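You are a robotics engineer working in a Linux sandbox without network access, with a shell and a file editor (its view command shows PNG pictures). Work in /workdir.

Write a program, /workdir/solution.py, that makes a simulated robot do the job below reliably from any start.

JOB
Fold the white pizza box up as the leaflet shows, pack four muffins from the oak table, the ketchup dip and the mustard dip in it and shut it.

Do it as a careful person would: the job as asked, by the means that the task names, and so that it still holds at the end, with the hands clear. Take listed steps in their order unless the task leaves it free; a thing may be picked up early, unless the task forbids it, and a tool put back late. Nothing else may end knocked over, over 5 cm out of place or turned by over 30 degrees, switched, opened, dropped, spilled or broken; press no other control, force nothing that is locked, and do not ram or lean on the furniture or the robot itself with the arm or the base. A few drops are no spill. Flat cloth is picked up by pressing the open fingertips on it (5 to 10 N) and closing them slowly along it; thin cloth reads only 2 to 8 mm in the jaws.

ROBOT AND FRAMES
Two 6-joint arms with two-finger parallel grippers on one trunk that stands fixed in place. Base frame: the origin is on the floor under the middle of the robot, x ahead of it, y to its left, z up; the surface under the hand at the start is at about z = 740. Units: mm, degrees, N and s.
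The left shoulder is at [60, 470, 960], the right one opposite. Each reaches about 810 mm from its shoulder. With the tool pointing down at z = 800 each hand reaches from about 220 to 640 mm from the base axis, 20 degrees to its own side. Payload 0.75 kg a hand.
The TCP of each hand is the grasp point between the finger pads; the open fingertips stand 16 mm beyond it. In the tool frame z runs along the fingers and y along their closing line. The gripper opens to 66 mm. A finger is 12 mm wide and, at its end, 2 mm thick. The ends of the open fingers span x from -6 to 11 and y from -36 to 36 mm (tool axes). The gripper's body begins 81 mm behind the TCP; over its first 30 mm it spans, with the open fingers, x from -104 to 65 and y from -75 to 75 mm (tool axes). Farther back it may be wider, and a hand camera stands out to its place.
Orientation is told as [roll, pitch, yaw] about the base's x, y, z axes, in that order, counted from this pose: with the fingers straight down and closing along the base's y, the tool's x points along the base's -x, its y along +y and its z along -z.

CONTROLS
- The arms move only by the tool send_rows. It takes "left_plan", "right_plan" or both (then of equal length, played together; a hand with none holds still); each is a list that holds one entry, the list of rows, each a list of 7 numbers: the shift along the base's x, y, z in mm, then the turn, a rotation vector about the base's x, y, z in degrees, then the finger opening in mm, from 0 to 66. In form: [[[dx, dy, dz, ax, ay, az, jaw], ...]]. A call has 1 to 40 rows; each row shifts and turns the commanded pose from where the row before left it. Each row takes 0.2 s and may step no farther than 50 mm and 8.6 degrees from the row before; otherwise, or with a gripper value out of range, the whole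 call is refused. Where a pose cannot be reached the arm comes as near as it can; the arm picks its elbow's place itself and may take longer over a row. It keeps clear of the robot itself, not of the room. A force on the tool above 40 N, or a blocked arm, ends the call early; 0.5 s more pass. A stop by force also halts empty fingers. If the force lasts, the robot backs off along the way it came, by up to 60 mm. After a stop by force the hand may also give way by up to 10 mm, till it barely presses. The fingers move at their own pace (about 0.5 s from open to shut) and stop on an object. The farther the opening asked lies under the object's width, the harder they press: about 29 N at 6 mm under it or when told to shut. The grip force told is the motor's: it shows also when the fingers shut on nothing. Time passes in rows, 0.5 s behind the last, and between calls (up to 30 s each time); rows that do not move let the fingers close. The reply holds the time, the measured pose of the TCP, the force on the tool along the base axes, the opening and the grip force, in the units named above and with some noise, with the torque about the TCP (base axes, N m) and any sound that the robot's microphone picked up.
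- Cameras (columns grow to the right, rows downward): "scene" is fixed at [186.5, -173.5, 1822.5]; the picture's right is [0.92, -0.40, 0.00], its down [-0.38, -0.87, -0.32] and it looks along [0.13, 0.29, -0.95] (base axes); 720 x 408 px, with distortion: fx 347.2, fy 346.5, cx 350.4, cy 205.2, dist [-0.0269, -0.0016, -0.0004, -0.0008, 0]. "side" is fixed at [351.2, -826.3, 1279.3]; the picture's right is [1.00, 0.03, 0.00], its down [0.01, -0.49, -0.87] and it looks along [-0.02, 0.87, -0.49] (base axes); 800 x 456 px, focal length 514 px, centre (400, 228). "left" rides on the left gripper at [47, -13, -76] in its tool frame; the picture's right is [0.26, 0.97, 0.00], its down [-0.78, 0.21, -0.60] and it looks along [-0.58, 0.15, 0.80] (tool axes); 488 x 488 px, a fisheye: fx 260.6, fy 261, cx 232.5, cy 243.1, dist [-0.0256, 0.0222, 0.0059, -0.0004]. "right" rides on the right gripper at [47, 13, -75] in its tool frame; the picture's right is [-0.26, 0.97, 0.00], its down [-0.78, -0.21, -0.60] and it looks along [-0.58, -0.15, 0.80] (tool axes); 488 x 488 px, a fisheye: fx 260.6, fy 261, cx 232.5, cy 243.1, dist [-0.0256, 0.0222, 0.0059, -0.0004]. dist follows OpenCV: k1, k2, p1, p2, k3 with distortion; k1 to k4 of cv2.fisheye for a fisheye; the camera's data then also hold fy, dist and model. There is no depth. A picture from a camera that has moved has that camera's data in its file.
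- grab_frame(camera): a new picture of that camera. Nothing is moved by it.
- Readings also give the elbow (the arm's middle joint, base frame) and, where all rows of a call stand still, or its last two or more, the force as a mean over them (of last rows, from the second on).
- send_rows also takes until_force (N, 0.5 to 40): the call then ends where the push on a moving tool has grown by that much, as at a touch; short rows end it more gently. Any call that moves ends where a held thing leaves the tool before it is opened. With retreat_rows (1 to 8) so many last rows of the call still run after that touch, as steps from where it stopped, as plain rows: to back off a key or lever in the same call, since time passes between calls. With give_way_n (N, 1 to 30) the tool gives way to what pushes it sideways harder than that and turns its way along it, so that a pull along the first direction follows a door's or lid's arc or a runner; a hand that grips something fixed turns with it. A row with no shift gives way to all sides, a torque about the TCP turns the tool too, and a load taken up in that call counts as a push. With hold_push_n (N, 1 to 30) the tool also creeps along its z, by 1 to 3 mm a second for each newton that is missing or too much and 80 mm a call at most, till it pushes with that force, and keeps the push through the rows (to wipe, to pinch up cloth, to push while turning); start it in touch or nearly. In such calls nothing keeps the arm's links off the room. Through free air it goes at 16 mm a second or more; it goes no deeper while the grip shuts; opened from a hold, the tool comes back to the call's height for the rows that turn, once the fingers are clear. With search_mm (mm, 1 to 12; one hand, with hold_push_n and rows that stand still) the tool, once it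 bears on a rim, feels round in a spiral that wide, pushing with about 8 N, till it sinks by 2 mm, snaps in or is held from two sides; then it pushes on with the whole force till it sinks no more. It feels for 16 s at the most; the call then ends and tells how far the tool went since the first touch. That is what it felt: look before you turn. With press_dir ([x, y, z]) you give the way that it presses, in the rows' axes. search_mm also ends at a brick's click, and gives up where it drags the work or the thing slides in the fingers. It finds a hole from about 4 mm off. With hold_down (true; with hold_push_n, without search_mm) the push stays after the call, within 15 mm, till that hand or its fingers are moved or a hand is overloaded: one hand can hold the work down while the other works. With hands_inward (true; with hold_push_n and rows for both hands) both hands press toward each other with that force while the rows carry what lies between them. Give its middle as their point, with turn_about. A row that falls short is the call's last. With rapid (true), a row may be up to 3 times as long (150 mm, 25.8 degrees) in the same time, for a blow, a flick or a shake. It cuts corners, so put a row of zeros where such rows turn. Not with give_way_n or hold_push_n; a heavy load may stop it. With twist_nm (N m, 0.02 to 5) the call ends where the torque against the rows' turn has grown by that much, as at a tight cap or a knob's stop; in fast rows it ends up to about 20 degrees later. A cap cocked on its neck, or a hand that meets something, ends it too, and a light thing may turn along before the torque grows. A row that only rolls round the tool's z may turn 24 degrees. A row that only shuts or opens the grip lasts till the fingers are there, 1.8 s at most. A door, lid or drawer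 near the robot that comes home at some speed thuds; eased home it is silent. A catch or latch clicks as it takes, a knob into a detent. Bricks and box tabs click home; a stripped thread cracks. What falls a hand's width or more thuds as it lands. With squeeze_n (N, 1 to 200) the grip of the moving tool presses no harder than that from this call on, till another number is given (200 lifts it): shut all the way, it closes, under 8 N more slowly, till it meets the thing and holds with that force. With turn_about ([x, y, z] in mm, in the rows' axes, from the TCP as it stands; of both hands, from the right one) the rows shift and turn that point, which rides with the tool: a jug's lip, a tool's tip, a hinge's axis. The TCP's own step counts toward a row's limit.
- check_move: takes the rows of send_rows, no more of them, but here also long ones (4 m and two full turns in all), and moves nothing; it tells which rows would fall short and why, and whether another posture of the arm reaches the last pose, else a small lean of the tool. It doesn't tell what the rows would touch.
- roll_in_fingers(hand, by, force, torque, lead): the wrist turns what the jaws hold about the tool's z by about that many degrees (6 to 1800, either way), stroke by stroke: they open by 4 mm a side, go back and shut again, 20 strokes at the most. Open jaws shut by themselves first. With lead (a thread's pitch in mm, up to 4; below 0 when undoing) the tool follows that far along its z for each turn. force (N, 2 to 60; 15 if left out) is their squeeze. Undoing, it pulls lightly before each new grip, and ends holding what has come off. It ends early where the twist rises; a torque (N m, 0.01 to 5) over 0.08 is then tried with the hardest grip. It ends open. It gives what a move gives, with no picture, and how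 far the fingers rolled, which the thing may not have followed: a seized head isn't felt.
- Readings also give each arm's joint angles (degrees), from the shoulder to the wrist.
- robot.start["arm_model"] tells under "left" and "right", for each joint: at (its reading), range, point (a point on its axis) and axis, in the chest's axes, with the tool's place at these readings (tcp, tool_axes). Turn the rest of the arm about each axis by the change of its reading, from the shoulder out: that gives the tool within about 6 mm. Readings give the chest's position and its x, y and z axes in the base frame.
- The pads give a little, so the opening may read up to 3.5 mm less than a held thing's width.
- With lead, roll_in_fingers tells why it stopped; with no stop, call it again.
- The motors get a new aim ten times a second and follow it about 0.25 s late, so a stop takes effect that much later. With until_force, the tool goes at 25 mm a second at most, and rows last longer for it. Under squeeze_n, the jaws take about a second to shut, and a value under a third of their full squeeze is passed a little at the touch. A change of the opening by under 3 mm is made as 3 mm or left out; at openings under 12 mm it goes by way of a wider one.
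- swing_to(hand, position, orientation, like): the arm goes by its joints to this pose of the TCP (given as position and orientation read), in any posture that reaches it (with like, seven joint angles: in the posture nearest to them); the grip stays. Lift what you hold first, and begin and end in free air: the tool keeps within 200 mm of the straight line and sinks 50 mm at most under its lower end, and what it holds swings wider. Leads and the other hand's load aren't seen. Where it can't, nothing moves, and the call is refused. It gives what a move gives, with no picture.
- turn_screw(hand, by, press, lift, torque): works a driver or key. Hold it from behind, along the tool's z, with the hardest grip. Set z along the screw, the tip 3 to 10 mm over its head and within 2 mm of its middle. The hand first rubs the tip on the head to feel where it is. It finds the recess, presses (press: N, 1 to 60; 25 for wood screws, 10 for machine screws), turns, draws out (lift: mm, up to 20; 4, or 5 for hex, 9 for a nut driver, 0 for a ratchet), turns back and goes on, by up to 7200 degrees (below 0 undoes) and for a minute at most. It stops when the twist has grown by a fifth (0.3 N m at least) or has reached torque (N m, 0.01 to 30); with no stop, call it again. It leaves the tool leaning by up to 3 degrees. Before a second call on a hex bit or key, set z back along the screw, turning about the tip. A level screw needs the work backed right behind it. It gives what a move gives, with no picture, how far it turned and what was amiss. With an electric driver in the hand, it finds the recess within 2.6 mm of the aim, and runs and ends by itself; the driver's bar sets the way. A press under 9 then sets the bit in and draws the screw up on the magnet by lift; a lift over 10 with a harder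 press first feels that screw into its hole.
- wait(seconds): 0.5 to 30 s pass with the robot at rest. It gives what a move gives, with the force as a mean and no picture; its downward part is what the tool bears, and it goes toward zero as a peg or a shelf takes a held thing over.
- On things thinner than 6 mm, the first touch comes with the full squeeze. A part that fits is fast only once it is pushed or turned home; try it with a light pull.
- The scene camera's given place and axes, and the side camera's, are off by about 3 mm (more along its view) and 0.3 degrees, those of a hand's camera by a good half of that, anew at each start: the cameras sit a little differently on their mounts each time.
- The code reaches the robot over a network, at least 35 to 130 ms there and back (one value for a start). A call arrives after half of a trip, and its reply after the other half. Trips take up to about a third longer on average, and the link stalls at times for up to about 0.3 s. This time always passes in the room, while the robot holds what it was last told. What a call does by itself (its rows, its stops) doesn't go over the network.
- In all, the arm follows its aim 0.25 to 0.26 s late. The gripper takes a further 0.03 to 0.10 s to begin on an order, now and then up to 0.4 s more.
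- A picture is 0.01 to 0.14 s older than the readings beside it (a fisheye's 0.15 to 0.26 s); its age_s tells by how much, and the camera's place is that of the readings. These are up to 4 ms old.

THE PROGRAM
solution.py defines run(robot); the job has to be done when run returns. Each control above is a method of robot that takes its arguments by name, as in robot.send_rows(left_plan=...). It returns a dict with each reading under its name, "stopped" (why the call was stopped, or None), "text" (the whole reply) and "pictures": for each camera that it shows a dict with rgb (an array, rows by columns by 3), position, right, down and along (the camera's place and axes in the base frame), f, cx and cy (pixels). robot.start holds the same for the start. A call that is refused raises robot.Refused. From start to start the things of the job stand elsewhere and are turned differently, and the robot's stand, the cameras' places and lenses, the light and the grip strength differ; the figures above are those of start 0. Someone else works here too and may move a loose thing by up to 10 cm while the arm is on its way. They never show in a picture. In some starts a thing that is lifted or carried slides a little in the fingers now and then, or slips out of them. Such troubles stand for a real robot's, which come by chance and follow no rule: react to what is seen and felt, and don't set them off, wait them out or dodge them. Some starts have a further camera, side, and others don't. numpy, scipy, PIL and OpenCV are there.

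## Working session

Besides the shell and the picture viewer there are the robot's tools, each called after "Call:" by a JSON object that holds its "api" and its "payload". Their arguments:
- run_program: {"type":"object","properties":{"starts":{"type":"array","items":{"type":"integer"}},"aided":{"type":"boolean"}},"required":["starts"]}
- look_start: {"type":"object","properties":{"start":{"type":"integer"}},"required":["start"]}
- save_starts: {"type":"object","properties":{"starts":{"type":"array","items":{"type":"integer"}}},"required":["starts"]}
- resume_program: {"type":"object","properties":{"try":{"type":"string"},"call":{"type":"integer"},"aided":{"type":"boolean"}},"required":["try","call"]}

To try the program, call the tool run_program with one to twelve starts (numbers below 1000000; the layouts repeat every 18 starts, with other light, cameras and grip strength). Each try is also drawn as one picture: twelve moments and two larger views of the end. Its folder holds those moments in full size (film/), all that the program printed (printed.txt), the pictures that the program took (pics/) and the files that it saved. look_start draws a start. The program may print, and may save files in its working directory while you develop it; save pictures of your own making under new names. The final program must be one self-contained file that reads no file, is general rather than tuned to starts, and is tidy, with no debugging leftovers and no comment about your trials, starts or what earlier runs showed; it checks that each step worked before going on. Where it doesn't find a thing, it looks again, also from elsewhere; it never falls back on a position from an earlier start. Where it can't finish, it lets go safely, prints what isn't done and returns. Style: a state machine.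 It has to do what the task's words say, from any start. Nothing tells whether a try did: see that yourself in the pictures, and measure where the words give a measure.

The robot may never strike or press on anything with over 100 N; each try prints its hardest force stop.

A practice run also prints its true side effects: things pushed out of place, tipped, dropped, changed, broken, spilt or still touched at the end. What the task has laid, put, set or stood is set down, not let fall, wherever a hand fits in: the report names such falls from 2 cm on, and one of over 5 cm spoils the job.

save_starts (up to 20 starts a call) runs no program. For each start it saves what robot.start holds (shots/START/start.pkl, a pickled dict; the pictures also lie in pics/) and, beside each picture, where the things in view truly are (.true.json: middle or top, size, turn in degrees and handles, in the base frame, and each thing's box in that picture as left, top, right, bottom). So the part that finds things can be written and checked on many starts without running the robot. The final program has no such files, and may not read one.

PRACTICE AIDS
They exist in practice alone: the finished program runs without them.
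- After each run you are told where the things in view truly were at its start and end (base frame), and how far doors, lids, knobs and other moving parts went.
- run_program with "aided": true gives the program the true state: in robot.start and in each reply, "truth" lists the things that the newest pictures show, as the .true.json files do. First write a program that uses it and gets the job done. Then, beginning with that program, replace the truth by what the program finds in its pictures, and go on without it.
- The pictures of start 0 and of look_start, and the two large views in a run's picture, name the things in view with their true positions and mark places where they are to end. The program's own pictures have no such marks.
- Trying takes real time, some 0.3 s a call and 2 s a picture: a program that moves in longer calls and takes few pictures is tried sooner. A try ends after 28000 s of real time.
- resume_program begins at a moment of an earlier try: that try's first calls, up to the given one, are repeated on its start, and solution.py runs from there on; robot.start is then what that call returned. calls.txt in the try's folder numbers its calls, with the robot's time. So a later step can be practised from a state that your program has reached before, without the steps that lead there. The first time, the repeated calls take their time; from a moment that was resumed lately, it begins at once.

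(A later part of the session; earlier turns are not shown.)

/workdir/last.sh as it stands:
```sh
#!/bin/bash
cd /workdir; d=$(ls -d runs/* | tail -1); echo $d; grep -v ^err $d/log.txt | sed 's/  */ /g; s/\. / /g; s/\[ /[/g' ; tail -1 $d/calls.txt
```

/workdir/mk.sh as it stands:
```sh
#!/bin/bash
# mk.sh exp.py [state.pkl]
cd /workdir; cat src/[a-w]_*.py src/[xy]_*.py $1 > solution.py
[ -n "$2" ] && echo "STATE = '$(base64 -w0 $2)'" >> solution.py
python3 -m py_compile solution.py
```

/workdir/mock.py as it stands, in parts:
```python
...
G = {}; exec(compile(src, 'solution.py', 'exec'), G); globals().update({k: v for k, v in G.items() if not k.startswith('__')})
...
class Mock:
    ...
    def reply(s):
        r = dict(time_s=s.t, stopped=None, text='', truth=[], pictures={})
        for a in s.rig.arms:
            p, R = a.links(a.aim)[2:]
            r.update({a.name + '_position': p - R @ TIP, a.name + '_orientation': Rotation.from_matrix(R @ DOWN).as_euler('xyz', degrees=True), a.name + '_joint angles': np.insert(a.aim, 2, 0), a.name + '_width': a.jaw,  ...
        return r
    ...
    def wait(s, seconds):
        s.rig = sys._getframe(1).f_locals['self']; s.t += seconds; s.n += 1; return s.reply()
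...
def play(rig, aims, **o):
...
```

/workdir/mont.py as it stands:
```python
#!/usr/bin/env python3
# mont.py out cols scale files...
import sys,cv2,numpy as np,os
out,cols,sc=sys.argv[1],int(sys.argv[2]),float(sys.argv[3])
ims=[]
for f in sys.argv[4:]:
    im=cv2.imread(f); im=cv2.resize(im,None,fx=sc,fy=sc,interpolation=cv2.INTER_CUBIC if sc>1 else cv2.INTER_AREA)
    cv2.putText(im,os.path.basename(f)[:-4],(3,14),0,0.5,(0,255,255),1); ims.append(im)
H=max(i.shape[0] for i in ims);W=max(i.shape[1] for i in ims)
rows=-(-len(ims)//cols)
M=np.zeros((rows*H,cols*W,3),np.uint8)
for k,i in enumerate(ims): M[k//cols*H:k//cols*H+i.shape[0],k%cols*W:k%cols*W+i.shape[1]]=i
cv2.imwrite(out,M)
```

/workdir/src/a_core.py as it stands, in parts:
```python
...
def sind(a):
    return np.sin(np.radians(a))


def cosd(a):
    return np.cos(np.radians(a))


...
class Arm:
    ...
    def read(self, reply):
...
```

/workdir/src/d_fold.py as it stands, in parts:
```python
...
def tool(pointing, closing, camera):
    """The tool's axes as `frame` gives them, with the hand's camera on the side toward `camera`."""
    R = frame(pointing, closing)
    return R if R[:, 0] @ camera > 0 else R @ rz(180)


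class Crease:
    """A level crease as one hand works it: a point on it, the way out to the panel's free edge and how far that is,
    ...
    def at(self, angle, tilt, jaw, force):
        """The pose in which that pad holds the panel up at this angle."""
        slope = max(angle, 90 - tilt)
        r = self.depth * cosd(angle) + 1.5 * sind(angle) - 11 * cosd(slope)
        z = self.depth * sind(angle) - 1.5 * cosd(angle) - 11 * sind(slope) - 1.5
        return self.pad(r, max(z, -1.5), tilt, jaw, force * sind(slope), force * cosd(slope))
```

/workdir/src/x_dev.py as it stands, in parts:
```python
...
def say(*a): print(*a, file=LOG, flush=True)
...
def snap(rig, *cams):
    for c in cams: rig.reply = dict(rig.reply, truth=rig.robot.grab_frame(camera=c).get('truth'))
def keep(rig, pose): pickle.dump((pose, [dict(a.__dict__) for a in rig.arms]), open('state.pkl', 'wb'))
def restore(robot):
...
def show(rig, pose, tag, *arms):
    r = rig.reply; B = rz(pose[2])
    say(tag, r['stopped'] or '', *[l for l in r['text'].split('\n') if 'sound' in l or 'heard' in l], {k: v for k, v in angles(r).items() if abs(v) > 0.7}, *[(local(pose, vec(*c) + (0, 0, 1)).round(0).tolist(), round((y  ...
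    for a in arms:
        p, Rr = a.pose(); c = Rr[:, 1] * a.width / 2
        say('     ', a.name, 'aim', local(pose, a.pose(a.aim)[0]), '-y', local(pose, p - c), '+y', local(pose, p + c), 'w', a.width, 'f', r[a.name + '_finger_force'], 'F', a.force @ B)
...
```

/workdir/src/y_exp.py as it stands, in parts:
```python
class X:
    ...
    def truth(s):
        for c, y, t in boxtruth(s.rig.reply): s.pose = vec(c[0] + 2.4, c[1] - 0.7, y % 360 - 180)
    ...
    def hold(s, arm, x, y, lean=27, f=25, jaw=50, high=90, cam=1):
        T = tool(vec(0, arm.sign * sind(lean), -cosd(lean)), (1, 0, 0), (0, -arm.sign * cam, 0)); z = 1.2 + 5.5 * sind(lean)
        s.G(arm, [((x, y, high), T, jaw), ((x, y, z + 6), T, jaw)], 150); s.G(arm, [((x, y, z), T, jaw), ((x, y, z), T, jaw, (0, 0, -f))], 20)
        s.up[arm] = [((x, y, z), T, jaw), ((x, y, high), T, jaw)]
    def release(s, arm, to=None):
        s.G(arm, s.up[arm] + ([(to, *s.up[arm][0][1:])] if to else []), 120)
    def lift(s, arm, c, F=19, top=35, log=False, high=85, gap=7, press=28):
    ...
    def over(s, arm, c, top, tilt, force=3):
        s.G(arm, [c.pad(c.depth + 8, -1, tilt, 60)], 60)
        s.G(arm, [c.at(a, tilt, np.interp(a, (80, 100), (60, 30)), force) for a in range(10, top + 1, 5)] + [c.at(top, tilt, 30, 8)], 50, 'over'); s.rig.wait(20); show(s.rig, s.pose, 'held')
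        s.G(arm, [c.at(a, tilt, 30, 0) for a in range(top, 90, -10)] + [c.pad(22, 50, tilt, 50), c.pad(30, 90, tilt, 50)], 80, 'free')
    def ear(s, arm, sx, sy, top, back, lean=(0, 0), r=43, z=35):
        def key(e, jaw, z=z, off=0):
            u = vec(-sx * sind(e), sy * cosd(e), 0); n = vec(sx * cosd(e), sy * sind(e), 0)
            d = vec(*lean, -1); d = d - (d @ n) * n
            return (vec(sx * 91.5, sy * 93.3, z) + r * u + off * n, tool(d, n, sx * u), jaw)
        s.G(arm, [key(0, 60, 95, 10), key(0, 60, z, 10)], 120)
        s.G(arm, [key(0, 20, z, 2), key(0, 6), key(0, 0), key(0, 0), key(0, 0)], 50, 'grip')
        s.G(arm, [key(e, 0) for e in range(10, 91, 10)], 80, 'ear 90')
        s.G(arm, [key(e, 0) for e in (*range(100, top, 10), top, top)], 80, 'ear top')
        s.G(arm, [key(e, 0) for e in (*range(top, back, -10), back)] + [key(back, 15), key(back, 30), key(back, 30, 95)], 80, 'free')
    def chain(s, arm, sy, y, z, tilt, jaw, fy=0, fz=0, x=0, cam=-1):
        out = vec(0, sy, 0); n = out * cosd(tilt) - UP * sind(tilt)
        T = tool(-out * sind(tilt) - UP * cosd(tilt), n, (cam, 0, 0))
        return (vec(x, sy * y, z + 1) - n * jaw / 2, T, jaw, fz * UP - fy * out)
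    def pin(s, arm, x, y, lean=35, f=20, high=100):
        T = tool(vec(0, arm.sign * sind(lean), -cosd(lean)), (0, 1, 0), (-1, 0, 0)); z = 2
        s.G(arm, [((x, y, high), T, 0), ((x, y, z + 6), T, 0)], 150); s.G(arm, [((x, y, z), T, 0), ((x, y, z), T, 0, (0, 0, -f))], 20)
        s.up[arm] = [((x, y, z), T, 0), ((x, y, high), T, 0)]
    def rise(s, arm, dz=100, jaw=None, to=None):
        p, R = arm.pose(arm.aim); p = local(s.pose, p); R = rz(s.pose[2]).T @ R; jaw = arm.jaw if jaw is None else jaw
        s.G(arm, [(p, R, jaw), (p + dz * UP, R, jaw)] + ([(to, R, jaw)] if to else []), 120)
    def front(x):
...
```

Call:
{"api": "resume_program", "payload": {"try": "022_start4", "call": 38, "aided": true}}

```text
start 4: the program ran to its end; ended at 314 s after 62 calls; force stops 0; side effects: sale box is still touched; sale box front is still touched; picture: runs/042_start4/film.png
truly, at the start (base frame, mm): white pizza box middle [400.0, 115.0, 741.0], turned 175.0 degrees; muffin middle [606.0, 378.0, 756.0], turned 129.0 degrees; white pizza box inside top [400.0, 113.0, 743.0], turned 175.0 degrees; muffin middle [495.0, 370.0, 756.0], turned 60.0 degrees; muffin middle [330.0, 407.0, 756.0], turned -29.0 degrees; muffin middle [416.0, 418.0, 756.0], turned 14.0 degrees; ketchup dip middle [380.0, -469.0, 755.0], turned 65.0 degrees; mustard dip middle [643.0, -231.0, 755.0], turned -150.0 degrees; white pizza box inner wall middle [417.0, 303.0, 741.0], turned to -0.0 degrees (shut 90.0, open 0.0); white pizza box wall top middle [414.0, 271.0, 741.0], turned to -0.0 degrees (shut 90.0, open 0.0); white pizza box front wall middle [411.0, 240.0, 741.0], turned to -0.0 degrees (shut 90.0, open 0.0); white pizza box right front ear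 middle [291.0, 247.0, 741.0], turned to -0.0 degrees (shut 90.0, open 0.0); white pizza box right back ear middle [270.0, 3.0, 741.0], turned to 0.0 degrees (shut 90.0, open 0.0); white pizza box right lid wing middle [270.0, -124.0, 741.0], turned to 0.0 degrees (shut 90.0, open 0.0); white pizza box left front ear middle [530.0, 227.0, 741.0], turned to -0.0 degrees (shut 90.0, open 0.0); white pizza box back wall middle [389.0, -10.0, 741.0], turned to -0.0 degrees (shut 90.0, open 0.0)
truly, at the end (base frame, mm): white pizza box middle [395.0, 33.0, 741.0], turned 179.0 degrees; muffin middle [606.0, 378.0, 756.0], turned 129.0 degrees; white pizza box inside top [395.0, 31.0, 743.0], turned 179.0 degrees; muffin middle [495.0, 370.0, 756.0], turned 60.0 degrees; muffin middle [330.0, 407.0, 756.0], turned -29.0 degrees; muffin middle [416.0, 418.0, 756.0], turned 14.0 degrees; ketchup dip middle [380.0, -469.0, 755.0], turned 65.0 degrees; mustard dip middle [643.0, -231.0, 755.0], turned -150.0 degrees; white pizza box wall top middle [397.0, 129.0, 802.0], turned to 1.2 degrees (shut 90.0, open 0.0); white pizza box inner wall middle [397.0, 128.0, 833.0], turned to 1.2 degrees (shut 90.0, open 0.0); white pizza box front wall middle [397.0, 130.0, 770.0], turned to 90.5 degrees (shut 90.0, open 0.0); white pizza box back wall middle [393.0, -92.0, 741.0], turned to 0.2 degrees (shut 90.0, open 0.0); white pizza box left back ear middle [462.0, -67.0, 775.0], turned to 79.2 degrees (shut 90.0, open 0.0); white pizza box left front ear middle [466.0, 125.0, 775.0], turned to 90.3 degrees (shut 90.0, open 0.0); white pizza box right back ear middle [324.0, -63.0, 775.0], turned to 80.6 degrees (shut 90.0, open 0.0); white pizza box right front ear middle [328.0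, 128.0, 776.0], turned to 90.3 degrees (shut 90.0, open 0.0)
truly, parts that move: white pizza box inner wall turns from 90 (shut) to 0 (open) degrees: -0 at the start, -0.1 to 12.1 on the way, 1.2 at the end; white pizza box wall top turns from 90 (shut) to 0 (open) degrees: -0 at the start, -0 to 12.7 on the way, 1.2 at the end; white pizza box front wall turns from 90 (shut) to 0 (open) degrees: -0 at the start, -0.9 to 90.5 on the way, 90.5 at the end; white pizza box right front ear turns from 90 (shut) to 0 (open) degrees: -0 at the start, -11.9 to 140.3 on the way, 90.3 at the end; white pizza box right back ear turns from 90 (shut) to 0 (open) degrees: 0 at the start, -26.2 to 154.4 on the way, 80.6 at the end; white pizza box right lid wing turns from 90 (shut) to 0 (open) degrees: 0 at the start, 0 to 0.3 on the way, 0.3 at the end; white pizza box left front ear turns from 90 (shut) to 0 (open) degrees: -0 at the start, -37.6 to 139.4 on the way, 90.3 at the end; white pizza box back wall turns from 90 (shut) to 0 (open) degrees: -0 at the start, -1.4 to 0.2 on the way, 0.2 at the end
```

```bash
cd /workdir; ./last.sh | grep -v aim | grep -v '^grip\|^ear' | sed "s/'//g"
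```

```text
runs/042_start4
lifted {left side: 37.4} ([-2.0, 1.0, -1.0], 0, 0)
over {left front ear: -10.5, left side: 140.9} ([-2.0, -0.0, -1.0], 0, 0)
held {left front ear: -37.6, left side: 149.2} ([-3.0, -0.0, -1.0], 0, 0)
free {left front ear: -18.5, left side: 88.9} ([-3.0, -0.0, -1.0], 0, 0)
lifted {right side: 32.7, left side: 88.8, left front ear: -18.5, left back ear: -18.5} ([-2.0, 1.0, -1.0], 0, 0)
over {left side: 88.8, right back ear: -14.4, right side: 142.4, left front ear: -18.5, left back ear: -18.5} ([-2.0, 1.0, -1.0], 0, 0)
held {left side: 88.8, right back ear: -26.2, right side: 145.8, left front ear: -18.5, left back ear: -18.4} ([-2.0, 1.0, -1.0], 0, 0)
free {left side: 88.8, right back ear: -11.9, right side: 86.9, left front ear: -18.5, left back ear: -18.4} ([-2.0, 1.0, -1.0], 0, 0)
free {wall top: 0.9, right back ear: 80.7, right front ear: -11.9, left front ear: -18.4, right side: 87.2} ([-1.0, -0.0, 0.0], 0, 0)
free {wall top: 0.9, left back ear: 79.3, right front ear: -11.9, left front ear: -18.4, left side: 88.8} ([-2.0, 1.0, 0.0], 0, 0)
free {right front ear: 73.1, left back ear: 79.2, right back ear: 80.7} ([-2.0, 1.0, 0.0], 0, 0)
free {left front ear: 72.4, left back ear: 79.2, right back ear: 80.6} ([-1.0, 1.0, 0.0], 0, 0)
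lifted {inner wall: 12.1, wall top: 12.7, left back ear: 79.2, front wall: 6.7, right back ear: 80.6, left front ear: 72.3, right front ear: 73.0} ([-2.0, -0.0, -1.0], 0, 0)
up {wall top: 1.2, inner wall: 1.2, front wall: 90.5, left back ear: 79.2, left front ear: 90.3, right back ear: 80.6, right front ear: 90.3} ([-2.0, -1.0, -1.0], 0, 0)
100 314.3 s grab_frame
```

```bash
cd /workdir
cat > exp.py <<'E'
def run(robot):
    x = X(robot); L, R = x.L, x.R; x.truth()
    c = lambda *a, **k: x.chain(L, 1, *a, **k)
    def ci(y, z, tilt, jaw, **k): return c(y + jaw * cosd(tilt), z - jaw * sind(tilt), tilt, jaw, **k)
    x.G(L, [c(102, 60, 10, 66), c(100, 95, 20, 66, 1)], 50)
    arc = lambda b: c(94 - 36 * sind(b) + 2 * cosd(b), 58 + 36 * cosd(b) + 2 * sind(b), 20 - b / 4, 66 - b / 3, 2 * cosd(b), -3 * sind(b))
    x.G(L, [arc(b) for b in (15, 30, 45)], 40, 'b45')
    x.G(L, [arc(b) for b in (60, 75, 85)], 40, 'b85'); snap(x.rig, 'side')
    x.G(L, [c(58, 63, -5, 4, 0, -3), ci(58, 63, -10, 4, fz=-3)], 25, 'shut')
    x.G(L, [ci(58, 63, -10, 45, fz=-3), ci(58, 62, 18, 45, fz=-3)], 25, 'swap'); snap(x.rig, 'side')
    x.G(L, [ci(58, 50, 15, 43, fz=-3), ci(62, 36, 10, 38, fz=-3)], 25, 'b120'); snap(x.rig, 'side')
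    x.G(L, [ci(70, 26, 5, 29, fz=-3)], 25, 'b145')
    x.G(L, [ci(80, 22, 0, 19, fz=-1)], 25, 'b165')
    x.G(L, [ci(88.5, 22, 0, 10), ci(89.5, 22, 0, 6), ci(92, 22, 0, 0), ci(92, 22, 0, 0)], 15, 'pinch'); snap(x.rig, 'side')
    x.G(L, [ci(82, 22, 0, 20), ci(82, 22, 0, 20)], 15, 'open'); snap(x.rig, 'left')
    keep(x.rig, x.pose)
E
./mk.sh exp.py runs/042_start4/state.pkl; python3 mock.py
```

```text
ok 11 calls 17 s
```

Call:
{"api": "resume_program", "payload": {"try": "042_start4", "call": 100, "aided": true}}

```text
start 4: the program ran to its end; ended at 334 s after 16 calls; force stops 0; side effects: sale box is still touched; sale box inner is still touched; picture: runs/043_start4/film.png
truly, at the start (base frame, mm): white pizza box middle [400.0, 115.0, 741.0], turned 175.0 degrees; muffin middle [606.0, 378.0, 756.0], turned 129.0 degrees; white pizza box inside top [400.0, 113.0, 743.0], turned 175.0 degrees; muffin middle [495.0, 370.0, 756.0], turned 60.0 degrees; muffin middle [330.0, 407.0, 756.0], turned -29.0 degrees; muffin middle [416.0, 418.0, 756.0], turned 14.0 degrees; ketchup dip middle [380.0, -469.0, 755.0], turned 65.0 degrees; mustard dip middle [643.0, -231.0, 755.0], turned -150.0 degrees; white pizza box inner wall middle [417.0, 303.0, 741.0], turned to -0.0 degrees (shut 90.0, open 0.0); white pizza box wall top middle [414.0, 271.0, 741.0], turned to -0.0 degrees (shut 90.0, open 0.0); white pizza box front wall middle [411.0, 240.0, 741.0], turned to -0.0 degrees (shut 90.0, open 0.0); white pizza box right front ear middle [291.0, 247.0, 741.0], turned to -0.0 degrees (shut 90.0, open 0.0); white pizza box right back ear middle [270.0, 3.0, 741.0], turned to 0.0 degrees (shut 90.0, open 0.0); white pizza box right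 lid wing middle [270.0, -124.0, 741.0], turned to 0.0 degrees (shut 90.0, open 0.0); white pizza box left front ear middle [530.0, 227.0, 741.0], turned to -0.0 degrees (shut 90.0, open 0.0); white pizza box back wall middle [389.0, -10.0, 741.0], turned to -0.0 degrees (shut 90.0, open 0.0)
truly, at the end (base frame, mm): white pizza box middle [395.0, 33.0, 741.0], turned 179.0 degrees; muffin middle [606.0, 378.0, 756.0], turned 129.0 degrees; white pizza box inside top [395.0, 31.0, 743.0], turned 179.0 degrees; muffin middle [495.0, 370.0, 756.0], turned 60.0 degrees; muffin middle [330.0, 407.0, 756.0], turned -29.0 degrees; muffin middle [416.0, 418.0, 756.0], turned 14.0 degrees; ketchup dip middle [380.0, -469.0, 755.0], turned 65.0 degrees; mustard dip middle [643.0, -231.0, 755.0], turned -150.0 degrees; white pizza box inner wall middle [397.0, 122.0, 798.0], turned to 62.8 degrees (shut 90.0, open 0.0); white pizza box back wall middle [392.0, -93.0, 741.0], turned to 0.1 degrees (shut 90.0, open 0.0); white pizza box wall top middle [398.0, 152.0, 796.0], turned to 54.9 degrees (shut 90.0, open 0.0); white pizza box left back ear middle [455.0, -67.0, 769.0], turned to 79.2 degrees (shut 90.0, open 0.0); white pizza box front wall middle [398.0, 142.0, 767.0], turned to 64.6 degrees (shut 90.0, open 0.0); white pizza box right back ear middle [330.0, -64.0, 770.0], turned to 80.6 degrees (shut 90.0, open 0.0); white pizza box left front ear middle [459.0, 121.0, 769.0], turned to 97.3 degrees (shut 90.0, open 0.0); white pizza box right front ear middle [335.0, 128.0, 770.0], turned to 88.3 degrees (shut 90.0, open 0.0)
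truly, parts that move: white pizza box inner wall turns from 90 (shut) to 0 (open) degrees: -0 at the start, -0.1 to 62.8 on the way, 62.8 at the end; white pizza box wall top turns from 90 (shut) to 0 (open) degrees: -0 at the start, -0 to 57.4 on the way, 54.9 at the end; white pizza box front wall turns from 90 (shut) to 0 (open) degrees: -0 at the start, -0.9 to 93.6 on the way, 64.6 at the end; white pizza box right front ear turns from 90 (shut) to 0 (open) degrees: -0 at the start, -11.9 to 140.3 on the way, 88.3 at the end; white pizza box right back ear turns from 90 (shut) to 0 (open) degrees: 0 at the start, -26.2 to 154.4 on the way, 80.6 at the end; white pizza box right lid wing turns from 90 (shut) to 0 (open) degrees: 0 at the start, 0 to 0.3 on the way, 0.3 at the end; white pizza box left front ear turns from 90 (shut) to 0 (open) degrees: -0 at the start, -37.6 to 139.4 on the way, 97.3 at the end; white pizza box back wall turns from 90 (shut) to 0 (open) degrees: -0 at the start, -1.4 to 0.3 on the way, 0.1 at the end
```

```bash
cd /workdir; sed -i "s|; tail -1| \| sed \"s/'//g; s/ back ear/Be/g; s/ front ear/Fe/g; s/left/l/g; s/right/r/g\"; tail -1|" last.sh; ./last.sh; python3 mont.py tmp/m.png 2 0.8 $(ls runs/043_start4/pics/*side.png | tail -4)
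```

```text
runs/043_start4
b45 {inner wall: 12.9, wall top: 26.0, lBe: 79.2, rBe: 80.6, front wall: 93.6, lFe: 107.2, rFe: 106.7} ([-2.0, 1.0, -1.0], 0, 0)
 l aim [0 44.8 89.7] -y [2.1 18.3 95.7] +y [1.9 68.6 87.8] w 50.9 f 0.5 F [-6.6 8 4.4]
b85 {inner wall: 30.5, wall top: 43.5, lBe: 79.2, rBe: 80.6, front wall: 93.4, lFe: 107.4, rFe: 107.5} ([-2.0, 1.0, -1.0], 0, 0)
 l aim [0 39.5 63.7] -y [1.9 17.3 69.2] +y [1.9 55.7 69.6] w 38.4 f 0.8 F [-8.9 9.2 9.8]
shut {inner wall: 50.5, wall top: 44.4, lBe: 79.2, front wall: 76.8, rBe: 80.6, lFe: 86.5, rFe: 86.5} ([-2.0, 1.0, -1.0], 0, 0)
 l aim [-0 60 64.3] -y [1.7 52.3 68.4] +y [1.7 57.6 69.2] w 5.3 f 2.4 F [-4.5 5.8 6.1]
swap {inner wall: 55.7, wall top: 54.2, lBe: 79.2, front wall: 50.9, rBe: 80.6, lFe: 87.0, rFe: 87.3} ([-2.0, 1.0, -1.0], 0, 0)
 l aim [-0 79.4 56 ] -y [1 52.5 79.3] +y [1.4 94.5 64.7] w 44.5 f 0.0 F [1.3 -4.7 11 ]
b120 {inner wall: 55.6, wall top: 54.9, lBe: 79.2, front wall: 64.9, rBe: 80.6, lFe: 109.9, rFe: 110.2} ([-2.0, 1.0, -1.0], 0, 0)
 l aim [0 80.7 33.7] -y [1.4 40.5 71.1] +y [1.6 78.5 61.7] w 39.1 f 0.1 F [-13.5 3.2 28.3]
b145 {inner wall: 59.9, wall top: 57.4, lBe: 79.2, front wall: 65.3, rBe: 80.6, lFe: 114.2, rFe: 113.1} ([-2.0, 1.0, -1.0], 0, 0)
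 l aim [0 84.4 25.7] -y [1.4 49.7 60.7] +y [1.6 77.5 56.5] w 28.1 f 0.1 F [-15.6 7 31 ]
b165 {inner wall: 61.2, wall top: 56.2, lBe: 79.2, front wall: 65.7, rBe: 80.6, lFe: 114.7, rFe: 112.9} ([-2.0, 1.0, -1.0], 0, 0)
 l aim [0 89.5 23 ] -y [1.6 59.2 57.6] +y [1.6 77.3 56.4] w 18.2 f 0.0 F [-15.5 5.1 29.4]
pinch {inner wall: 61.3, wall top: 55.4, front wall: 68.2, lBe: 79.2, rBe: 80.6, lFe: 117.7, rFe: 88.2} ([-2.0, 1.0, -1.0], 0, 0)
 l aim [-0 92 23.] -y [1.8 75.1 55.8] +y [1.8 75.1 55.8] w 0.0 f 25.8 F [-11.6 3 27.3]
open {inner wall: 62.6, wall top: 55.1, lBe: 79.2, front wall: 64.6, rBe: 80.6, lFe: 97.8, rFe: 88.3} ([-2.0, 1.0, -1.0], 0, 0)
 l aim [-0 92 23.] -y [2.3 59.7 58 ] +y [2.4 79 56.6] w 19.4 f 0.0 F [-12.9 0.6 23 ]
116 333.8 s grab_frame
```

```bash
cd /workdir
cat > exp.py <<'E'
def run(robot):
    x = X(robot); L, R = x.L, x.R; x.truth()
    c = lambda *a, **k: x.chain(L, 1, *a, **k)
    def ci(y, z, tilt, jaw, **k): return c(y + jaw * cosd(tilt), z - jaw * sind(tilt), tilt, jaw, **k)
    x.G(L, [c(130, 45, 25, 66), c(180, 55, 30, 66), ci(200, 85, 30, 55), ci(200, 72, 28, 55)], 80, 'out')
    x.G(L, [ci(160, 80, 28, 55, fy=1), ci(125, 92, 28, 55, fy=1), ci(99, 94, 28, 55, fy=2)], 50, 'up')
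    arc = lambda b, jaw=55: ci(94 - 36 * sind(b) + 3 * cosd(b), 58 + 36 * cosd(b) + 2 * sind(b), 28, jaw, fy=4 * cosd(b), fz=-5 * sind(b))
    x.G(L, [arc(b) for b in (15, 30, 45)], 40, 'b45')
    x.G(L, [arc(60), arc(75, 51), arc(90, 47)], 30, 'b90'); snap(x.rig, 'side')
    x.G(L, [ci(58, 48, 20, 43, fz=-5)], 25, 'b105')
    x.G(L, [ci(62, 36, 12, 37, fz=-5)], 25, 'b120'); snap(x.rig, 'side')
    x.G(L, [ci(70, 26, 5, 28, fz=-3)], 25, 'b145')
    x.G(L, [ci(80, 22, 0, 18, fz=-1)], 25, 'b165')
    x.G(L, [ci(88.5, 22, 0, 10), ci(89.5, 22, 0, 6), ci(92, 22, 0, 0), ci(92, 22, 0, 0)], 15, 'pinch'); snap(x.rig, 'side')
    x.G(L, [ci(82, 22, 0, 20), ci(82, 22, 0, 20)], 15, 'open'); snap(x.rig, 'left')
    keep(x.rig, x.pose)
E
./mk.sh exp.py runs/042_start4/state.pkl; python3 mock.py
```

```text
ok 11 calls 18 s
```

Call:
{"api": "resume_program", "payload": {"try": "042_start4", "call": 100, "aided": true}}

```text
start 4: the program ran to its end; ended at 336 s after 15 calls; force stops 1, the hardest at 40 N; side effects: sale box is still touched; sale box front is still touched; sale box roll is still touched; sale box inner is still touched; picture: runs/044_start4/film.png
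truly, at the start (base frame, mm): white pizza box middle [400.0, 115.0, 741.0], turned 175.0 degrees; muffin middle [606.0, 378.0, 756.0], turned 129.0 degrees; white pizza box inside top [400.0, 113.0, 743.0], turned 175.0 degrees; muffin middle [495.0, 370.0, 756.0], turned 60.0 degrees; muffin middle [330.0, 407.0, 756.0], turned -29.0 degrees; muffin middle [416.0, 418.0, 756.0], turned 14.0 degrees; ketchup dip middle [380.0, -469.0, 755.0], turned 65.0 degrees; mustard dip middle [643.0, -231.0, 755.0], turned -150.0 degrees; white pizza box inner wall middle [417.0, 303.0, 741.0], turned to -0.0 degrees (shut 90.0, open 0.0); white pizza box wall top middle [414.0, 271.0, 741.0], turned to -0.0 degrees (shut 90.0, open 0.0); white pizza box front wall middle [411.0, 240.0, 741.0], turned to -0.0 degrees (shut 90.0, open 0.0); white pizza box right front ear middle [291.0, 247.0, 741.0], turned to -0.0 degrees (shut 90.0, open 0.0); white pizza box right back ear middle [270.0, 3.0, 741.0], turned to 0.0 degrees (shut 90.0, open 0.0); white pizza box right lid wing middle [270.0, -124.0, 741.0], turned to 0.0 degrees (shut 90.0, open 0.0); white pizza box left front ear middle [530.0, 227.0, 741.0], turned to -0.0 degrees (shut 90.0, open 0.0); white pizza box back wall middle [389.0, -10.0, 741.0], turned to -0.0 degrees (shut 90.0, open 0.0)
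truly, at the end (base frame, mm): white pizza box middle [401.0, 26.0, 741.0], turned 178.0 degrees; muffin middle [606.0, 378.0, 756.0], turned 129.0 degrees; white pizza box inside top [401.0, 25.0, 743.0], turned 178.0 degrees; muffin middle [495.0, 370.0, 756.0], turned 60.0 degrees; muffin middle [330.0, 407.0, 756.0], turned -29.0 degrees; muffin middle [416.0, 418.0, 756.0], turned 14.0 degrees; ketchup dip middle [380.0, -469.0, 755.0], turned 65.0 degrees; mustard dip middle [643.0, -231.0, 755.0], turned -150.0 degrees; white pizza box wall top middle [404.0, 120.0, 802.0], turned to 17.7 degrees (shut 90.0, open 0.0); white pizza box inner wall middle [403.0, 92.0, 798.0], turned to 84.4 degrees (shut 90.0, open 0.0); white pizza box front wall middle [404.0, 122.0, 770.0], turned to 91.6 degrees (shut 90.0, open 0.0); white pizza box back wall middle [396.0, -99.0, 742.0], turned to 0.0 degrees (shut 90.0, open 0.0); white pizza box left back ear middle [464.0, -75.0, 774.0], turned to 79.0 degrees (shut 90.0, open 0.0); white pizza box left front ear middle [471.0, 111.0, 774.0], turned to 100.5 degrees (shut 90.0, open 0.0); white pizza box right back ear middle [330.0, -69.0, 774.0], turned to 80.5 degrees (shut 90.0, open 0.0); white pizza box right front ear middle [337.0, 117.0, 774.0], turned to 100.5 degrees (shut 90.0, open 0.0)
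truly, parts that move: white pizza box inner wall turns from 90 (shut) to 0 (open) degrees: -0 at the start, -0 to 89.8 on the way, 84.4 at the end; white pizza box wall top turns from 90 (shut) to 0 (open) degrees: -0 at the start, -0 to 35.5 on the way, 17.7 at the end; white pizza box front wall turns from 90 (shut) to 0 (open) degrees: -0 at the start, -0 to 94.1 on the way, 91.6 at the end; white pizza box right front ear turns from 90 (shut) to 0 (open) degrees: -0 at the start, -0 to 109 on the way, 100.5 at the end; white pizza box right back ear turns from 90 (shut) to 0 (open) degrees: 0 at the start, 0 to 80.6 on the way, 80.5 at the end; white pizza box right lid wing turns from 90 (shut) to 0 (open) degrees: 0 at the start, 0 to 0 on the way, 0 at the end; white pizza box left front ear turns from 90 (shut) to 0 (open) degrees: -0 at the start, -0 to 108.9 on the way, 100.5 at the end; white pizza box back wall turns from 90 (shut) to 0 (open) degrees: -0 at the start, -0 to 0.2 on the way, 0 at the end
```

```bash
cd /workdir; ./last.sh; python3 mont.py tmp/m.png 2 0.8 $(ls runs/044_start4/pics/*side.png | tail -3)
```

```text
runs/044_start4
out {inner wall: 1.0, lBe: 79.2, rBe: 80.6, wall top: 0.9, l side: 78.1, front wall: 44.1, r side: 77.9} ([-2.0, 1.0, -1.0], 0, 0)
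 l aim [0 224.3 60.1] -y [1.3 199.1 73.9] +y [1.7 247.3 48 ] w 54.7 f 0.0 F [-1.6 1.8 2.2]
up {inner wall: 2.9, wall top: 3.4, lBe: 79.2, front wall: 89.1, rBe: 80.6, lFe: 89.4, rFe: 89.4} ([-2.0, 1.0, -1.0], 0, 0)
 l aim [0 123.3 82.1] -y [1.9 98.2 95.6] +y [2.1 146.4 69.7] w 54.7 f 0.0 F [-7.1 4.6 0.9]
b45 {wall top: 26.5, inner wall: 12.9, front wall: 94.1, lBe: 79.2, rBe: 80.6, lFe: 108.4, rFe: 107.7} ([-2.0, 1.0, -1.0], 0, 0)
 l aim [0 94.9 73 ] -y [1.3 69.4 86.1] +y [1.3 117.6 60.3] w 54.7 f 0.0 F [-5.6 7.1 5.9]
b90 {wall top: 35.5, inner wall: 44.6, front wall: 93.8, lBe: 79.2, lFe: 108.3, rBe: 80.6, rFe: 108.6} ([-2.0, 1.0, -1.0], 0, 0)
 l aim [0 78.7 50 ] -y [1.6 58.4 65.8] +y [2 99 44.1] w 46.0 f 0.1 F [-10.8 13.9 17.2]
b105 {wall top: 33.9, inner wall: 51.7, front wall: 93.6, lBe: 79.2, lFe: 108.9, rBe: 80.6, rFe: 109.0} ([-2.0, -0.0, -1.0], 0, 0)
 l aim [-0 78.2 41.6] -y [2.1 58 63 ] +y [3 97.1 48.2] w 41.8 f 0.1 F [-17.6 19.9 24.9]
b120 stopped in row 4 (l hand): the force on the tool passed its limit at 40 N (the readings are from after the stop); the commanded pose is now the measured one {wall top: 35.0, inner wall: 52.2, front wall: 93.2, lBe: 79.2, lFe: 108.9, rBe: 80.6, rFe: 109.0} ([-2.0, -0.0, -1.0], 0, 0)
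 l aim [2.8 76.5 56.9] -y [2.1 58 62.7] +y [3.4 95 51.1] w 38.8 f 0.1 F [3.5 -1.1 7.3]
b145 {wall top: 28.0, inner wall: 64.9, front wall: 92.5, lBe: 79.0, lFe: 104.5, rBe: 80.5, rFe: 104.5} ([3.0, -5.0, -1.0], -1, 0)
 l aim [-0 83.9 25.8] -y [9.1 59 61 ] +y [9.6 89.9 56.5] w 31.2 f 12.2 F [-12.2 13.5 26.4]
b165 {wall top: 14.9, inner wall: 83.0, front wall: 92.1, lBe: 79.0, lFe: 101.6, rBe: 80.5, rFe: 101.6} ([4.0, -6.0, -1.0], -1, 0)
 l aim [-0 89 23.] -y [10 61.2 59.8] +y [10 88.8 57.8] w 27.7 f 31.3 F [-10.3 10.2 22.4]
pinch {wall top: 11.6, inner wall: 89.6, front wall: 91.7, lBe: 79.0, lFe: 99.9, rBe: 80.5, rFe: 99.9} ([4.0, -6.0, -1.0], -1, 0)
 l aim [-0 92 23.] -y [9.8 65.7 59.3] +y [9.8 89.2 57.7] w 23.6 f 32.6 F [-9.9 6.7 15.6]
open {wall top: 17.6, inner wall: 84.4, front wall: 91.6, lBe: 79.0, lFe: 100.5, rBe: 80.5, rFe: 100.5} ([4.0, -6.0, -1.0], -1, 0)
 l aim [-0 92 23.] -y [9.9 65.9 59.2] +y [9.8 89.5 57.6] w 23.6 f 11.1 F [-9.7 6.3 16.5]
115 335.8 s grab_frame
```

```bash
cd /workdir
python3 - <<'E'
s=open('src/x_dev.py').read()
s=s.replace("def keep(rig, pose): pickle.dump((pose, [dict(a.__dict__) for a in rig.arms]), open('state.pkl', 'wb'))",
"def keep(rig, pose, tag=''): pickle.dump((pose, [dict(a.__dict__) for a in rig.arms]), open('state%s.pkl' % tag, 'wb')); tag and say('KEPT', tag, rig.reply['time_s'])")
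open('src/x_dev.py','w').write(s)
s=open('src/y_exp.py').read()
s=s.replace("80, 'ear top')","80, 'ear top'); s.rig.wait(20); show(s.rig, s.pose, 'held')")
s=s.replace(", 50, 'grip')",", 50)").replace("80, 'ear 90')","80)").replace("80, 'ear top')","80)").replace("c.at(top, tilt, 30, 8)","c.at(top, tilt, 30, 7)")
s+='''    def roll(x):
        L, R = x.L, x.R
        c = lambda *a, **k: x.chain(L, 1, *a, **k)
        def ci(y, z, tilt, jaw, **k): return c(y + jaw * cosd(tilt), z - jaw * sind(tilt), tilt, jaw, **k)
        x.G(L, [c(130, 45, 25, 66), c(180, 55, 30, 66), ci(200, 85, 30, 55), ci(200, 72, 28, 55)], 80, 'out')
        x.G(L, [ci(160, 80, 28, 55, fy=1), ci(125, 92, 28, 55, fy=1), ci(99, 98, 28, 55, fy=2)], 50)
        arc = lambda b, jaw=55: ci(94 - 42 * sind(b) + 3 * cosd(b), 58 + 42 * cosd(b) + 2 * sind(b), 28, jaw, fy=3 * cosd(b), fz=-5 * sind(b))
        x.G(L, [arc(b) for b in (15, 30, 45, 60, 72)], 40, 'b72')
        x.G(L, [ci(63, 68, 28, 44, fz=-5)], 20, 'back')
        x.G(L, [ci(63, 58, 25, 42, fz=-5)], 25, 'b90'); snap(x.rig, 'side')
        x.G(L, [ci(64, 48, 20, 39, fz=-5)], 25, 'b105')
        x.G(L, [ci(66, 36, 12, 34, fz=-5)], 25, 'b120'); snap(x.rig, 'side')
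        x.G(L, [ci(72, 26, 5, 27, fz=-3)], 25, 'b145')
        x.G(L, [ci(80, 22, 0, 18, fz=-1)], 25, 'b165')
        x.G(L, [ci(88.5, 22, 0, 10), ci(89.5, 22, 0, 6), ci(92, 22, 0, 0), ci(92, 22, 0, 0)], 15, 'pinch'); snap(x.rig, 'side')
        x.G(L, [ci(82, 22, 0, 20), ci(82, 22, 0, 20)], 15, 'open'); snap(x.rig, 'left')
'''
open('src/y_exp.py','w').write(s)
E
cat > exp.py <<'E'
def run(robot):
    x = X(robot); L, R = x.L, x.R
    x.G(L, [((125, 150, 110), tool((0, -.4, -1), (1, 0, 0), (0, 1, 0)), 50)])
    x.hold(R, -45, 30)
    x.lift(L, Crease((91.5, 40), (1, 0), 57.3, (0, 1), 27), F=17); x.truth()
    x.over(L, Crease((91.5, 75), (1, 0), 57.3, (0, 1), 30), 145, 10)
    x.release(R, (-125, -40, 90)); x.truth()
    x.hold(L, 35, 10, high=100)
    x.lift(R, Crease((-91.5, 0), (-1, 0), 57.3, (0, -1), 20), F=17, gap=3); x.truth()
    x.over(R, Crease((-91.5, -70), (-1, 0), 57.3, (0, -1), 15), 145, 10)
    x.release(L); x.truth(); keep(x.rig, x.pose, 'a'); x.hold(L, 0, 130)
    x.ear(R, -1, -1, 150, 90); x.truth()
    x.ear(R, 1, -1, 150, 90, lean=(0.1, 0.2))
    x.release(L); x.truth()
    x.hold(R, 0, -175, high=100, jaw=60)
    x.ear(L, -1, 1, 148, 88); x.truth()
    x.ear(L, 1, 1, 148, 88, lean=(0.1, 0)); x.truth()
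    x.G(L, [x.chain(L, 1, 225, 100, 5, 60)])
    x.release(R); x.pin(R, 0, -65, f=25); x.truth(); keep(x.rig, x.pose, 'b')
    x.front(); keep(x.rig, x.pose, 'c')
    x.roll()
    keep(x.rig, x.pose)
E
./mk.sh exp.py runs/022_start4/state.pkl; python3 mock.py | tail -1
```

```text
ok 76 calls 321 s
```

Call:
{"api": "resume_program", "payload": {"try": "022_start4", "call": 38, "aided": true}}

```text
start 4: the program ran to its end; ended at 419 s after 80 calls; force stops 0; side effects: sale box front is still touched; sale box inner is still touched; picture: runs/045_start4/film.png
truly, at the start (base frame, mm): white pizza box middle [400.0, 115.0, 741.0], turned 175.0 degrees; muffin middle [606.0, 378.0, 756.0], turned 129.0 degrees; white pizza box inside top [400.0, 113.0, 743.0], turned 175.0 degrees; muffin middle [495.0, 370.0, 756.0], turned 60.0 degrees; muffin middle [330.0, 407.0, 756.0], turned -29.0 degrees; muffin middle [416.0, 418.0, 756.0], turned 14.0 degrees; ketchup dip middle [380.0, -469.0, 755.0], turned 65.0 degrees; mustard dip middle [643.0, -231.0, 755.0], turned -150.0 degrees; white pizza box inner wall middle [417.0, 303.0, 741.0], turned to -0.0 degrees (shut 90.0, open 0.0); white pizza box wall top middle [414.0, 271.0, 741.0], turned to -0.0 degrees (shut 90.0, open 0.0); white pizza box front wall middle [411.0, 240.0, 741.0], turned to -0.0 degrees (shut 90.0, open 0.0); white pizza box right front ear middle [291.0, 247.0, 741.0], turned to -0.0 degrees (shut 90.0, open 0.0); white pizza box right back ear middle [270.0, 3.0, 741.0], turned to 0.0 degrees (shut 90.0, open 0.0); white pizza box right lid wing middle [270.0, -124.0, 741.0], turned to 0.0 degrees (shut 90.0, open 0.0); white pizza box left front ear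 middle [530.0, 227.0, 741.0], turned to -0.0 degrees (shut 90.0, open 0.0); white pizza box back wall middle [389.0, -10.0, 741.0], turned to -0.0 degrees (shut 90.0, open 0.0)
truly, at the end (base frame, mm): white pizza box middle [398.0, 32.0, 742.0], turned 179.0 degrees; muffin middle [606.0, 378.0, 756.0], turned 129.0 degrees; white pizza box inside top [398.0, 30.0, 743.0], turned 179.0 degrees; muffin middle [495.0, 370.0, 756.0], turned 60.0 degrees; muffin middle [330.0, 407.0, 756.0], turned -29.0 degrees; muffin middle [416.0, 418.0, 756.0], turned 14.0 degrees; ketchup dip middle [380.0, -469.0, 755.0], turned 65.0 degrees; mustard dip middle [643.0, -231.0, 755.0], turned -150.0 degrees; white pizza box wall top middle [400.0, 126.0, 798.0], turned to 95.9 degrees (shut 90.0, open 0.0); white pizza box inner wall middle [399.0, 109.0, 773.0], turned to 57.4 degrees (shut 90.0, open 0.0); white pizza box front wall middle [400.0, 129.0, 770.0], turned to 88.8 degrees (shut 90.0, open 0.0); white pizza box back wall middle [394.0, -94.0, 741.0], turned to 0.0 degrees (shut 90.0, open 0.0); white pizza box left back ear middle [457.0, -64.0, 770.0], turned to 88.6 degrees (shut 90.0, open 0.0); white pizza box right front ear middle [338.0, 127.0, 770.0], turned to 89.6 degrees (shut 90.0, open 0.0); white pizza box right back ear middle [333.0, -60.0, 770.0], turned to 89.5 degrees (shut 90.0, open 0.0); white pizza box left side middle [489.0, 29.0, 770.0], turned to 90.3 degrees (shut 90.0, open 0.0)
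truly, parts that move: white pizza box inner wall turns from 90 (shut) to 0 (open) degrees: -0 at the start, -0 to 65 on the way, 57.4 at the end; white pizza box wall top turns from 90 (shut) to 0 (open) degrees: -0 at the start, -0 to 97.2 on the way, 95.9 at the end; white pizza box front wall turns from 90 (shut) to 0 (open) degrees: -0 at the start, -0.1 to 90.4 on the way, 88.8 at the end; white pizza box right front ear turns from 90 (shut) to 0 (open) degrees: -0 at the start, -9.3 to 147.9 on the way, 89.6 at the end; white pizza box right back ear turns from 90 (shut) to 0 (open) degrees: 0 at the start, -22.3 to 150.2 on the way, 89.5 at the end; white pizza box right lid wing turns from 90 (shut) to 0 (open) degrees: 0 at the start, 0 to 0.3 on the way, 0.3 at the end; white pizza box left front ear turns from 90 (shut) to 0 (open) degrees: -0 at the start, -27.9 to 147.6 on the way, 89.6 at the end; white pizza box back wall turns from 90 (shut) to 0 (open) degrees: -0 at the start, -2.3 to 0.4 on the way, 0 at the end
```

```bash
cd /workdir; ./last.sh | awk '/^KEPT c/{f=1} f||!/aim/' | grep -v '^over\|^lifted'
```

```text
runs/045_start4
held {lFe: -27.9, l side: 147.0} ([-3.0, -0.0, -1.0], 0, 0)
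free {lFe: -13.1, l side: 87.7} ([-3.0, -0.0, -1.0], 0, 0)
held {l side: 87.6, rBe: -22.3, r side: 144.4, lFe: -13.1, lBe: -13.1} ([-2.0, 2.0, -1.0], 1, 0)
free {l side: 87.6, rBe: -9.3, r side: 86.0, lFe: -13.1, lBe: -13.1} ([-2.0, 2.0, -1.0], 1, 0)
KEPT a 185.0
held {wall top: 0.8, rBe: 150.2, r side: 88.6, rFe: -9.3, lFe: -13.0} ([-2.0, 1.0, 0.0], 0, 0)
free {wall top: 0.8, rBe: 89.9, rFe: -9.3, lFe: -13.0, r side: 86.3} ([-2.0, 1.0, 0.0], 0, 0)
held {lBe: 148.7, wall top: 0.8, l side: 88.2, rFe: -9.3, lFe: -13.0} ([-2.0, 1.0, -1.0], 0, 0)
free {wall top: 0.9, lBe: 88.9, rFe: -9.3, lFe: -13.0, l side: 88.0} ([-2.0, 2.0, 0.0], 0, 0)
held {rFe: 147.9, r side: 91.9, lBe: 88.9, rBe: 89.8} ([-1.0, 1.0, -1.0], 0, 0)
free {rFe: 88.5, lBe: 88.9, rBe: 89.8} ([-1.0, 1.0, 0.0], 0, 0)
held {lFe: 147.6, back wall: -1.9, l side: 89.5, lid: 1.6, lBe: 88.8, rBe: 89.8} ([-3.0, -0.0, 1.0], 0, 0)
free {lFe: 88.3, lBe: 88.8, rBe: 89.7} ([-3.0, -0.0, 0.0], 0, 0)
KEPT b 378.3
up {wall top: 1.3, inner wall: 1.2, front wall: 90.0, lBe: 88.8, lFe: 89.6, rBe: 89.7, rFe: 89.6} ([-2.0, -2.0, -1.0], -1, 0)
KEPT c 396.1
out {lBe: 88.8, inner wall: 1.1, rBe: 89.7, wall top: 1.1, l side: 88.2, r side: 86.5, front wall: 42.1} ([-3.0, -2.0, -1.0], -1, 0)
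 l aim [0 224.3 60.1] -y [-0.3 200.9 73.2] +y [-0 248.6 47.8] w 54.0 f 0.0 F [-4.2 1.7 2.8]
b72 {wall top: 57.2, inner wall: 13.1, front wall: 90.4, lBe: 88.8, lFe: 90.1, rBe: 89.7, rFe: 92.4} ([-3.0, -2.0, -1.0], -1, 0)
 l aim [0 79.3 61 ] -y [-0 55.3 73.1] +y [0.2 103.3 47.7] w 54.3 f 0.8 F [-5.3 3.9 5.9]
back {wall top: 74.7, inner wall: 12.1, front wall: 81.1, lBe: 88.8, lFe: 88.8, rBe: 89.7, rFe: 88.6} ([-3.0, -2.0, -1.0], -1, 0)
 l aim [0 82.4 58.7] -y [0.2 64.6 66.7] +y [0.1 104.3 45.9] w 44.8 f 1.1 F [2 -1.6 5.7]
b90 {wall top: 86.6, inner wall: 12.0, front wall: 82.0, lBe: 88.8, lFe: 88.9, rBe: 89.7, rFe: 90.4} ([-3.0, -2.0, -1.0], -1, 0)
 l aim [0 82 50.1] -y [0.2 62.7 58.1] +y [0.1 101.3 40.2] w 42.6 f 2.6 F [-6.9 3 6.7]
b105 {wall top: 91.6, inner wall: 15.7, front wall: 84.7, lBe: 88.8, lFe: 91.0, rBe: 89.7, rFe: 92.4} ([-3.0, -2.0, -1.0], -1, 0)
 l aim [-0 82.3 42.3] -y [0.1 62.2 51.3] +y [0.4 99.3 37.6] w 39.5 f 0.6 F [-8 5.6 8.9]
b120 stopped in row 5 (l hand): the held thing l the tool; the commanded pose is now the measured one {wall top: 96.8, inner wall: 35.0, front wall: 88.3, lBe: 88.8, lFe: 89.5, rFe: 89.5, rBe: 89.7} ([-3.0, -2.0, -1.0], -1, 0)
 l aim [0.5 80.8 33.9] -y [0.4 64.8 37.3] +y [0.5 96.8 30.4] w 32.7 f 0.7 F [2.6 -1.6 1.8]
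b145 stopped in row 3 (l hand): the held thing l the tool; the commanded pose is now the measured one {wall top: 95.4, inner wall: 47.6, front wall: 88.5, lBe: 88.7, lFe: 89.5, rFe: 89.5, rBe: 89.7} ([-1.0, -4.0, -1.0], -1, 0)
 l aim [3.1 81.6 34.1] -y [3.1 68.4 35.4] +y [3.1 94.8 32.7] w 26.6 f 1.1 F [1.3 -1.5 2.6]
b165 {wall top: 97.2, inner wall: 60.9, front wall: 88.9, lBe: 88.7, lFe: 89.6, rFe: 89.6, rBe: 89.6} ([-0.0, -5.0, -1.0], -1, 0)
 l aim [0 89 23.] -y [4.2 75 34 ] +y [4.3 93.2 33.6] w 18.2 f 4.5 F [-6.4 7.2 2.2]
pinch {wall top: 95.9, inner wall: 65.0, front wall: 89.0, lBe: 88.7, lFe: 89.6, rFe: 89.6, rBe: 89.6} ([1.0, -2.0, 0.0], -1, 0)
 l aim [0 92 23.] -y [5.4 78.8 35.3] +y [5.6 95.1 35 ] w 16.3 f 28.4 F [-0.8 1.1 -0.8]
open {wall top: 95.9, inner wall: 57.4, front wall: 88.8, lBe: 88.6, lFe: 89.6, rFe: 89.6, rBe: 89.5} ([2.0, -1.0, 0.0], -1, 0)
 l aim [0 92 23.] -y [5.5 76.7 35.5] +y [5.7 96.8 35.1] w 20.1 f 4.1 F [-1.5 0 -1.1]
118 418.6 s grab_frame
```

```bash
cd /workdir
grep -n "^[0-9]* \(185.0\|378.3\|396.1\)" runs/045_start4/calls.txt
cat > exp.py <<'E'
def run(robot):
    x = X(robot); L, R = x.L, x.R; x.truth()
    c = lambda *a, **k: x.chain(L, 1, *a, **k)
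    def ci(y, z, tilt, jaw, **k): return c(y + jaw * cosd(tilt), z - jaw * sind(tilt), tilt, jaw, **k)
    def jaw(w):
        x.rig.play({L: [(L.aim, w, L.push)] * 4}); show(x.rig, x.pose, 'jaw %d' % w, L)
    x.rise(R)
    L.bias += L.aim - L.q
    x.G(L, [ci(70, 28, 0, 28)], 25, 'a'); x.G(L, [ci(64, 16, 0, 34)], 25, 'b'); 
    jaw(20); jaw(10); jaw(0); jaw(20); snap(x.rig, 'side', 'left')
    keep(x.rig, x.pose)
E
./mk.sh exp.py runs/045_start4/state.pkl; python3 mock.py | tail -1
```

```text
64:64 185.0 s send_rows
97:97 378.3 s send_rows
103:103 396.1 s send_rows
ok 8 calls 11 s
```

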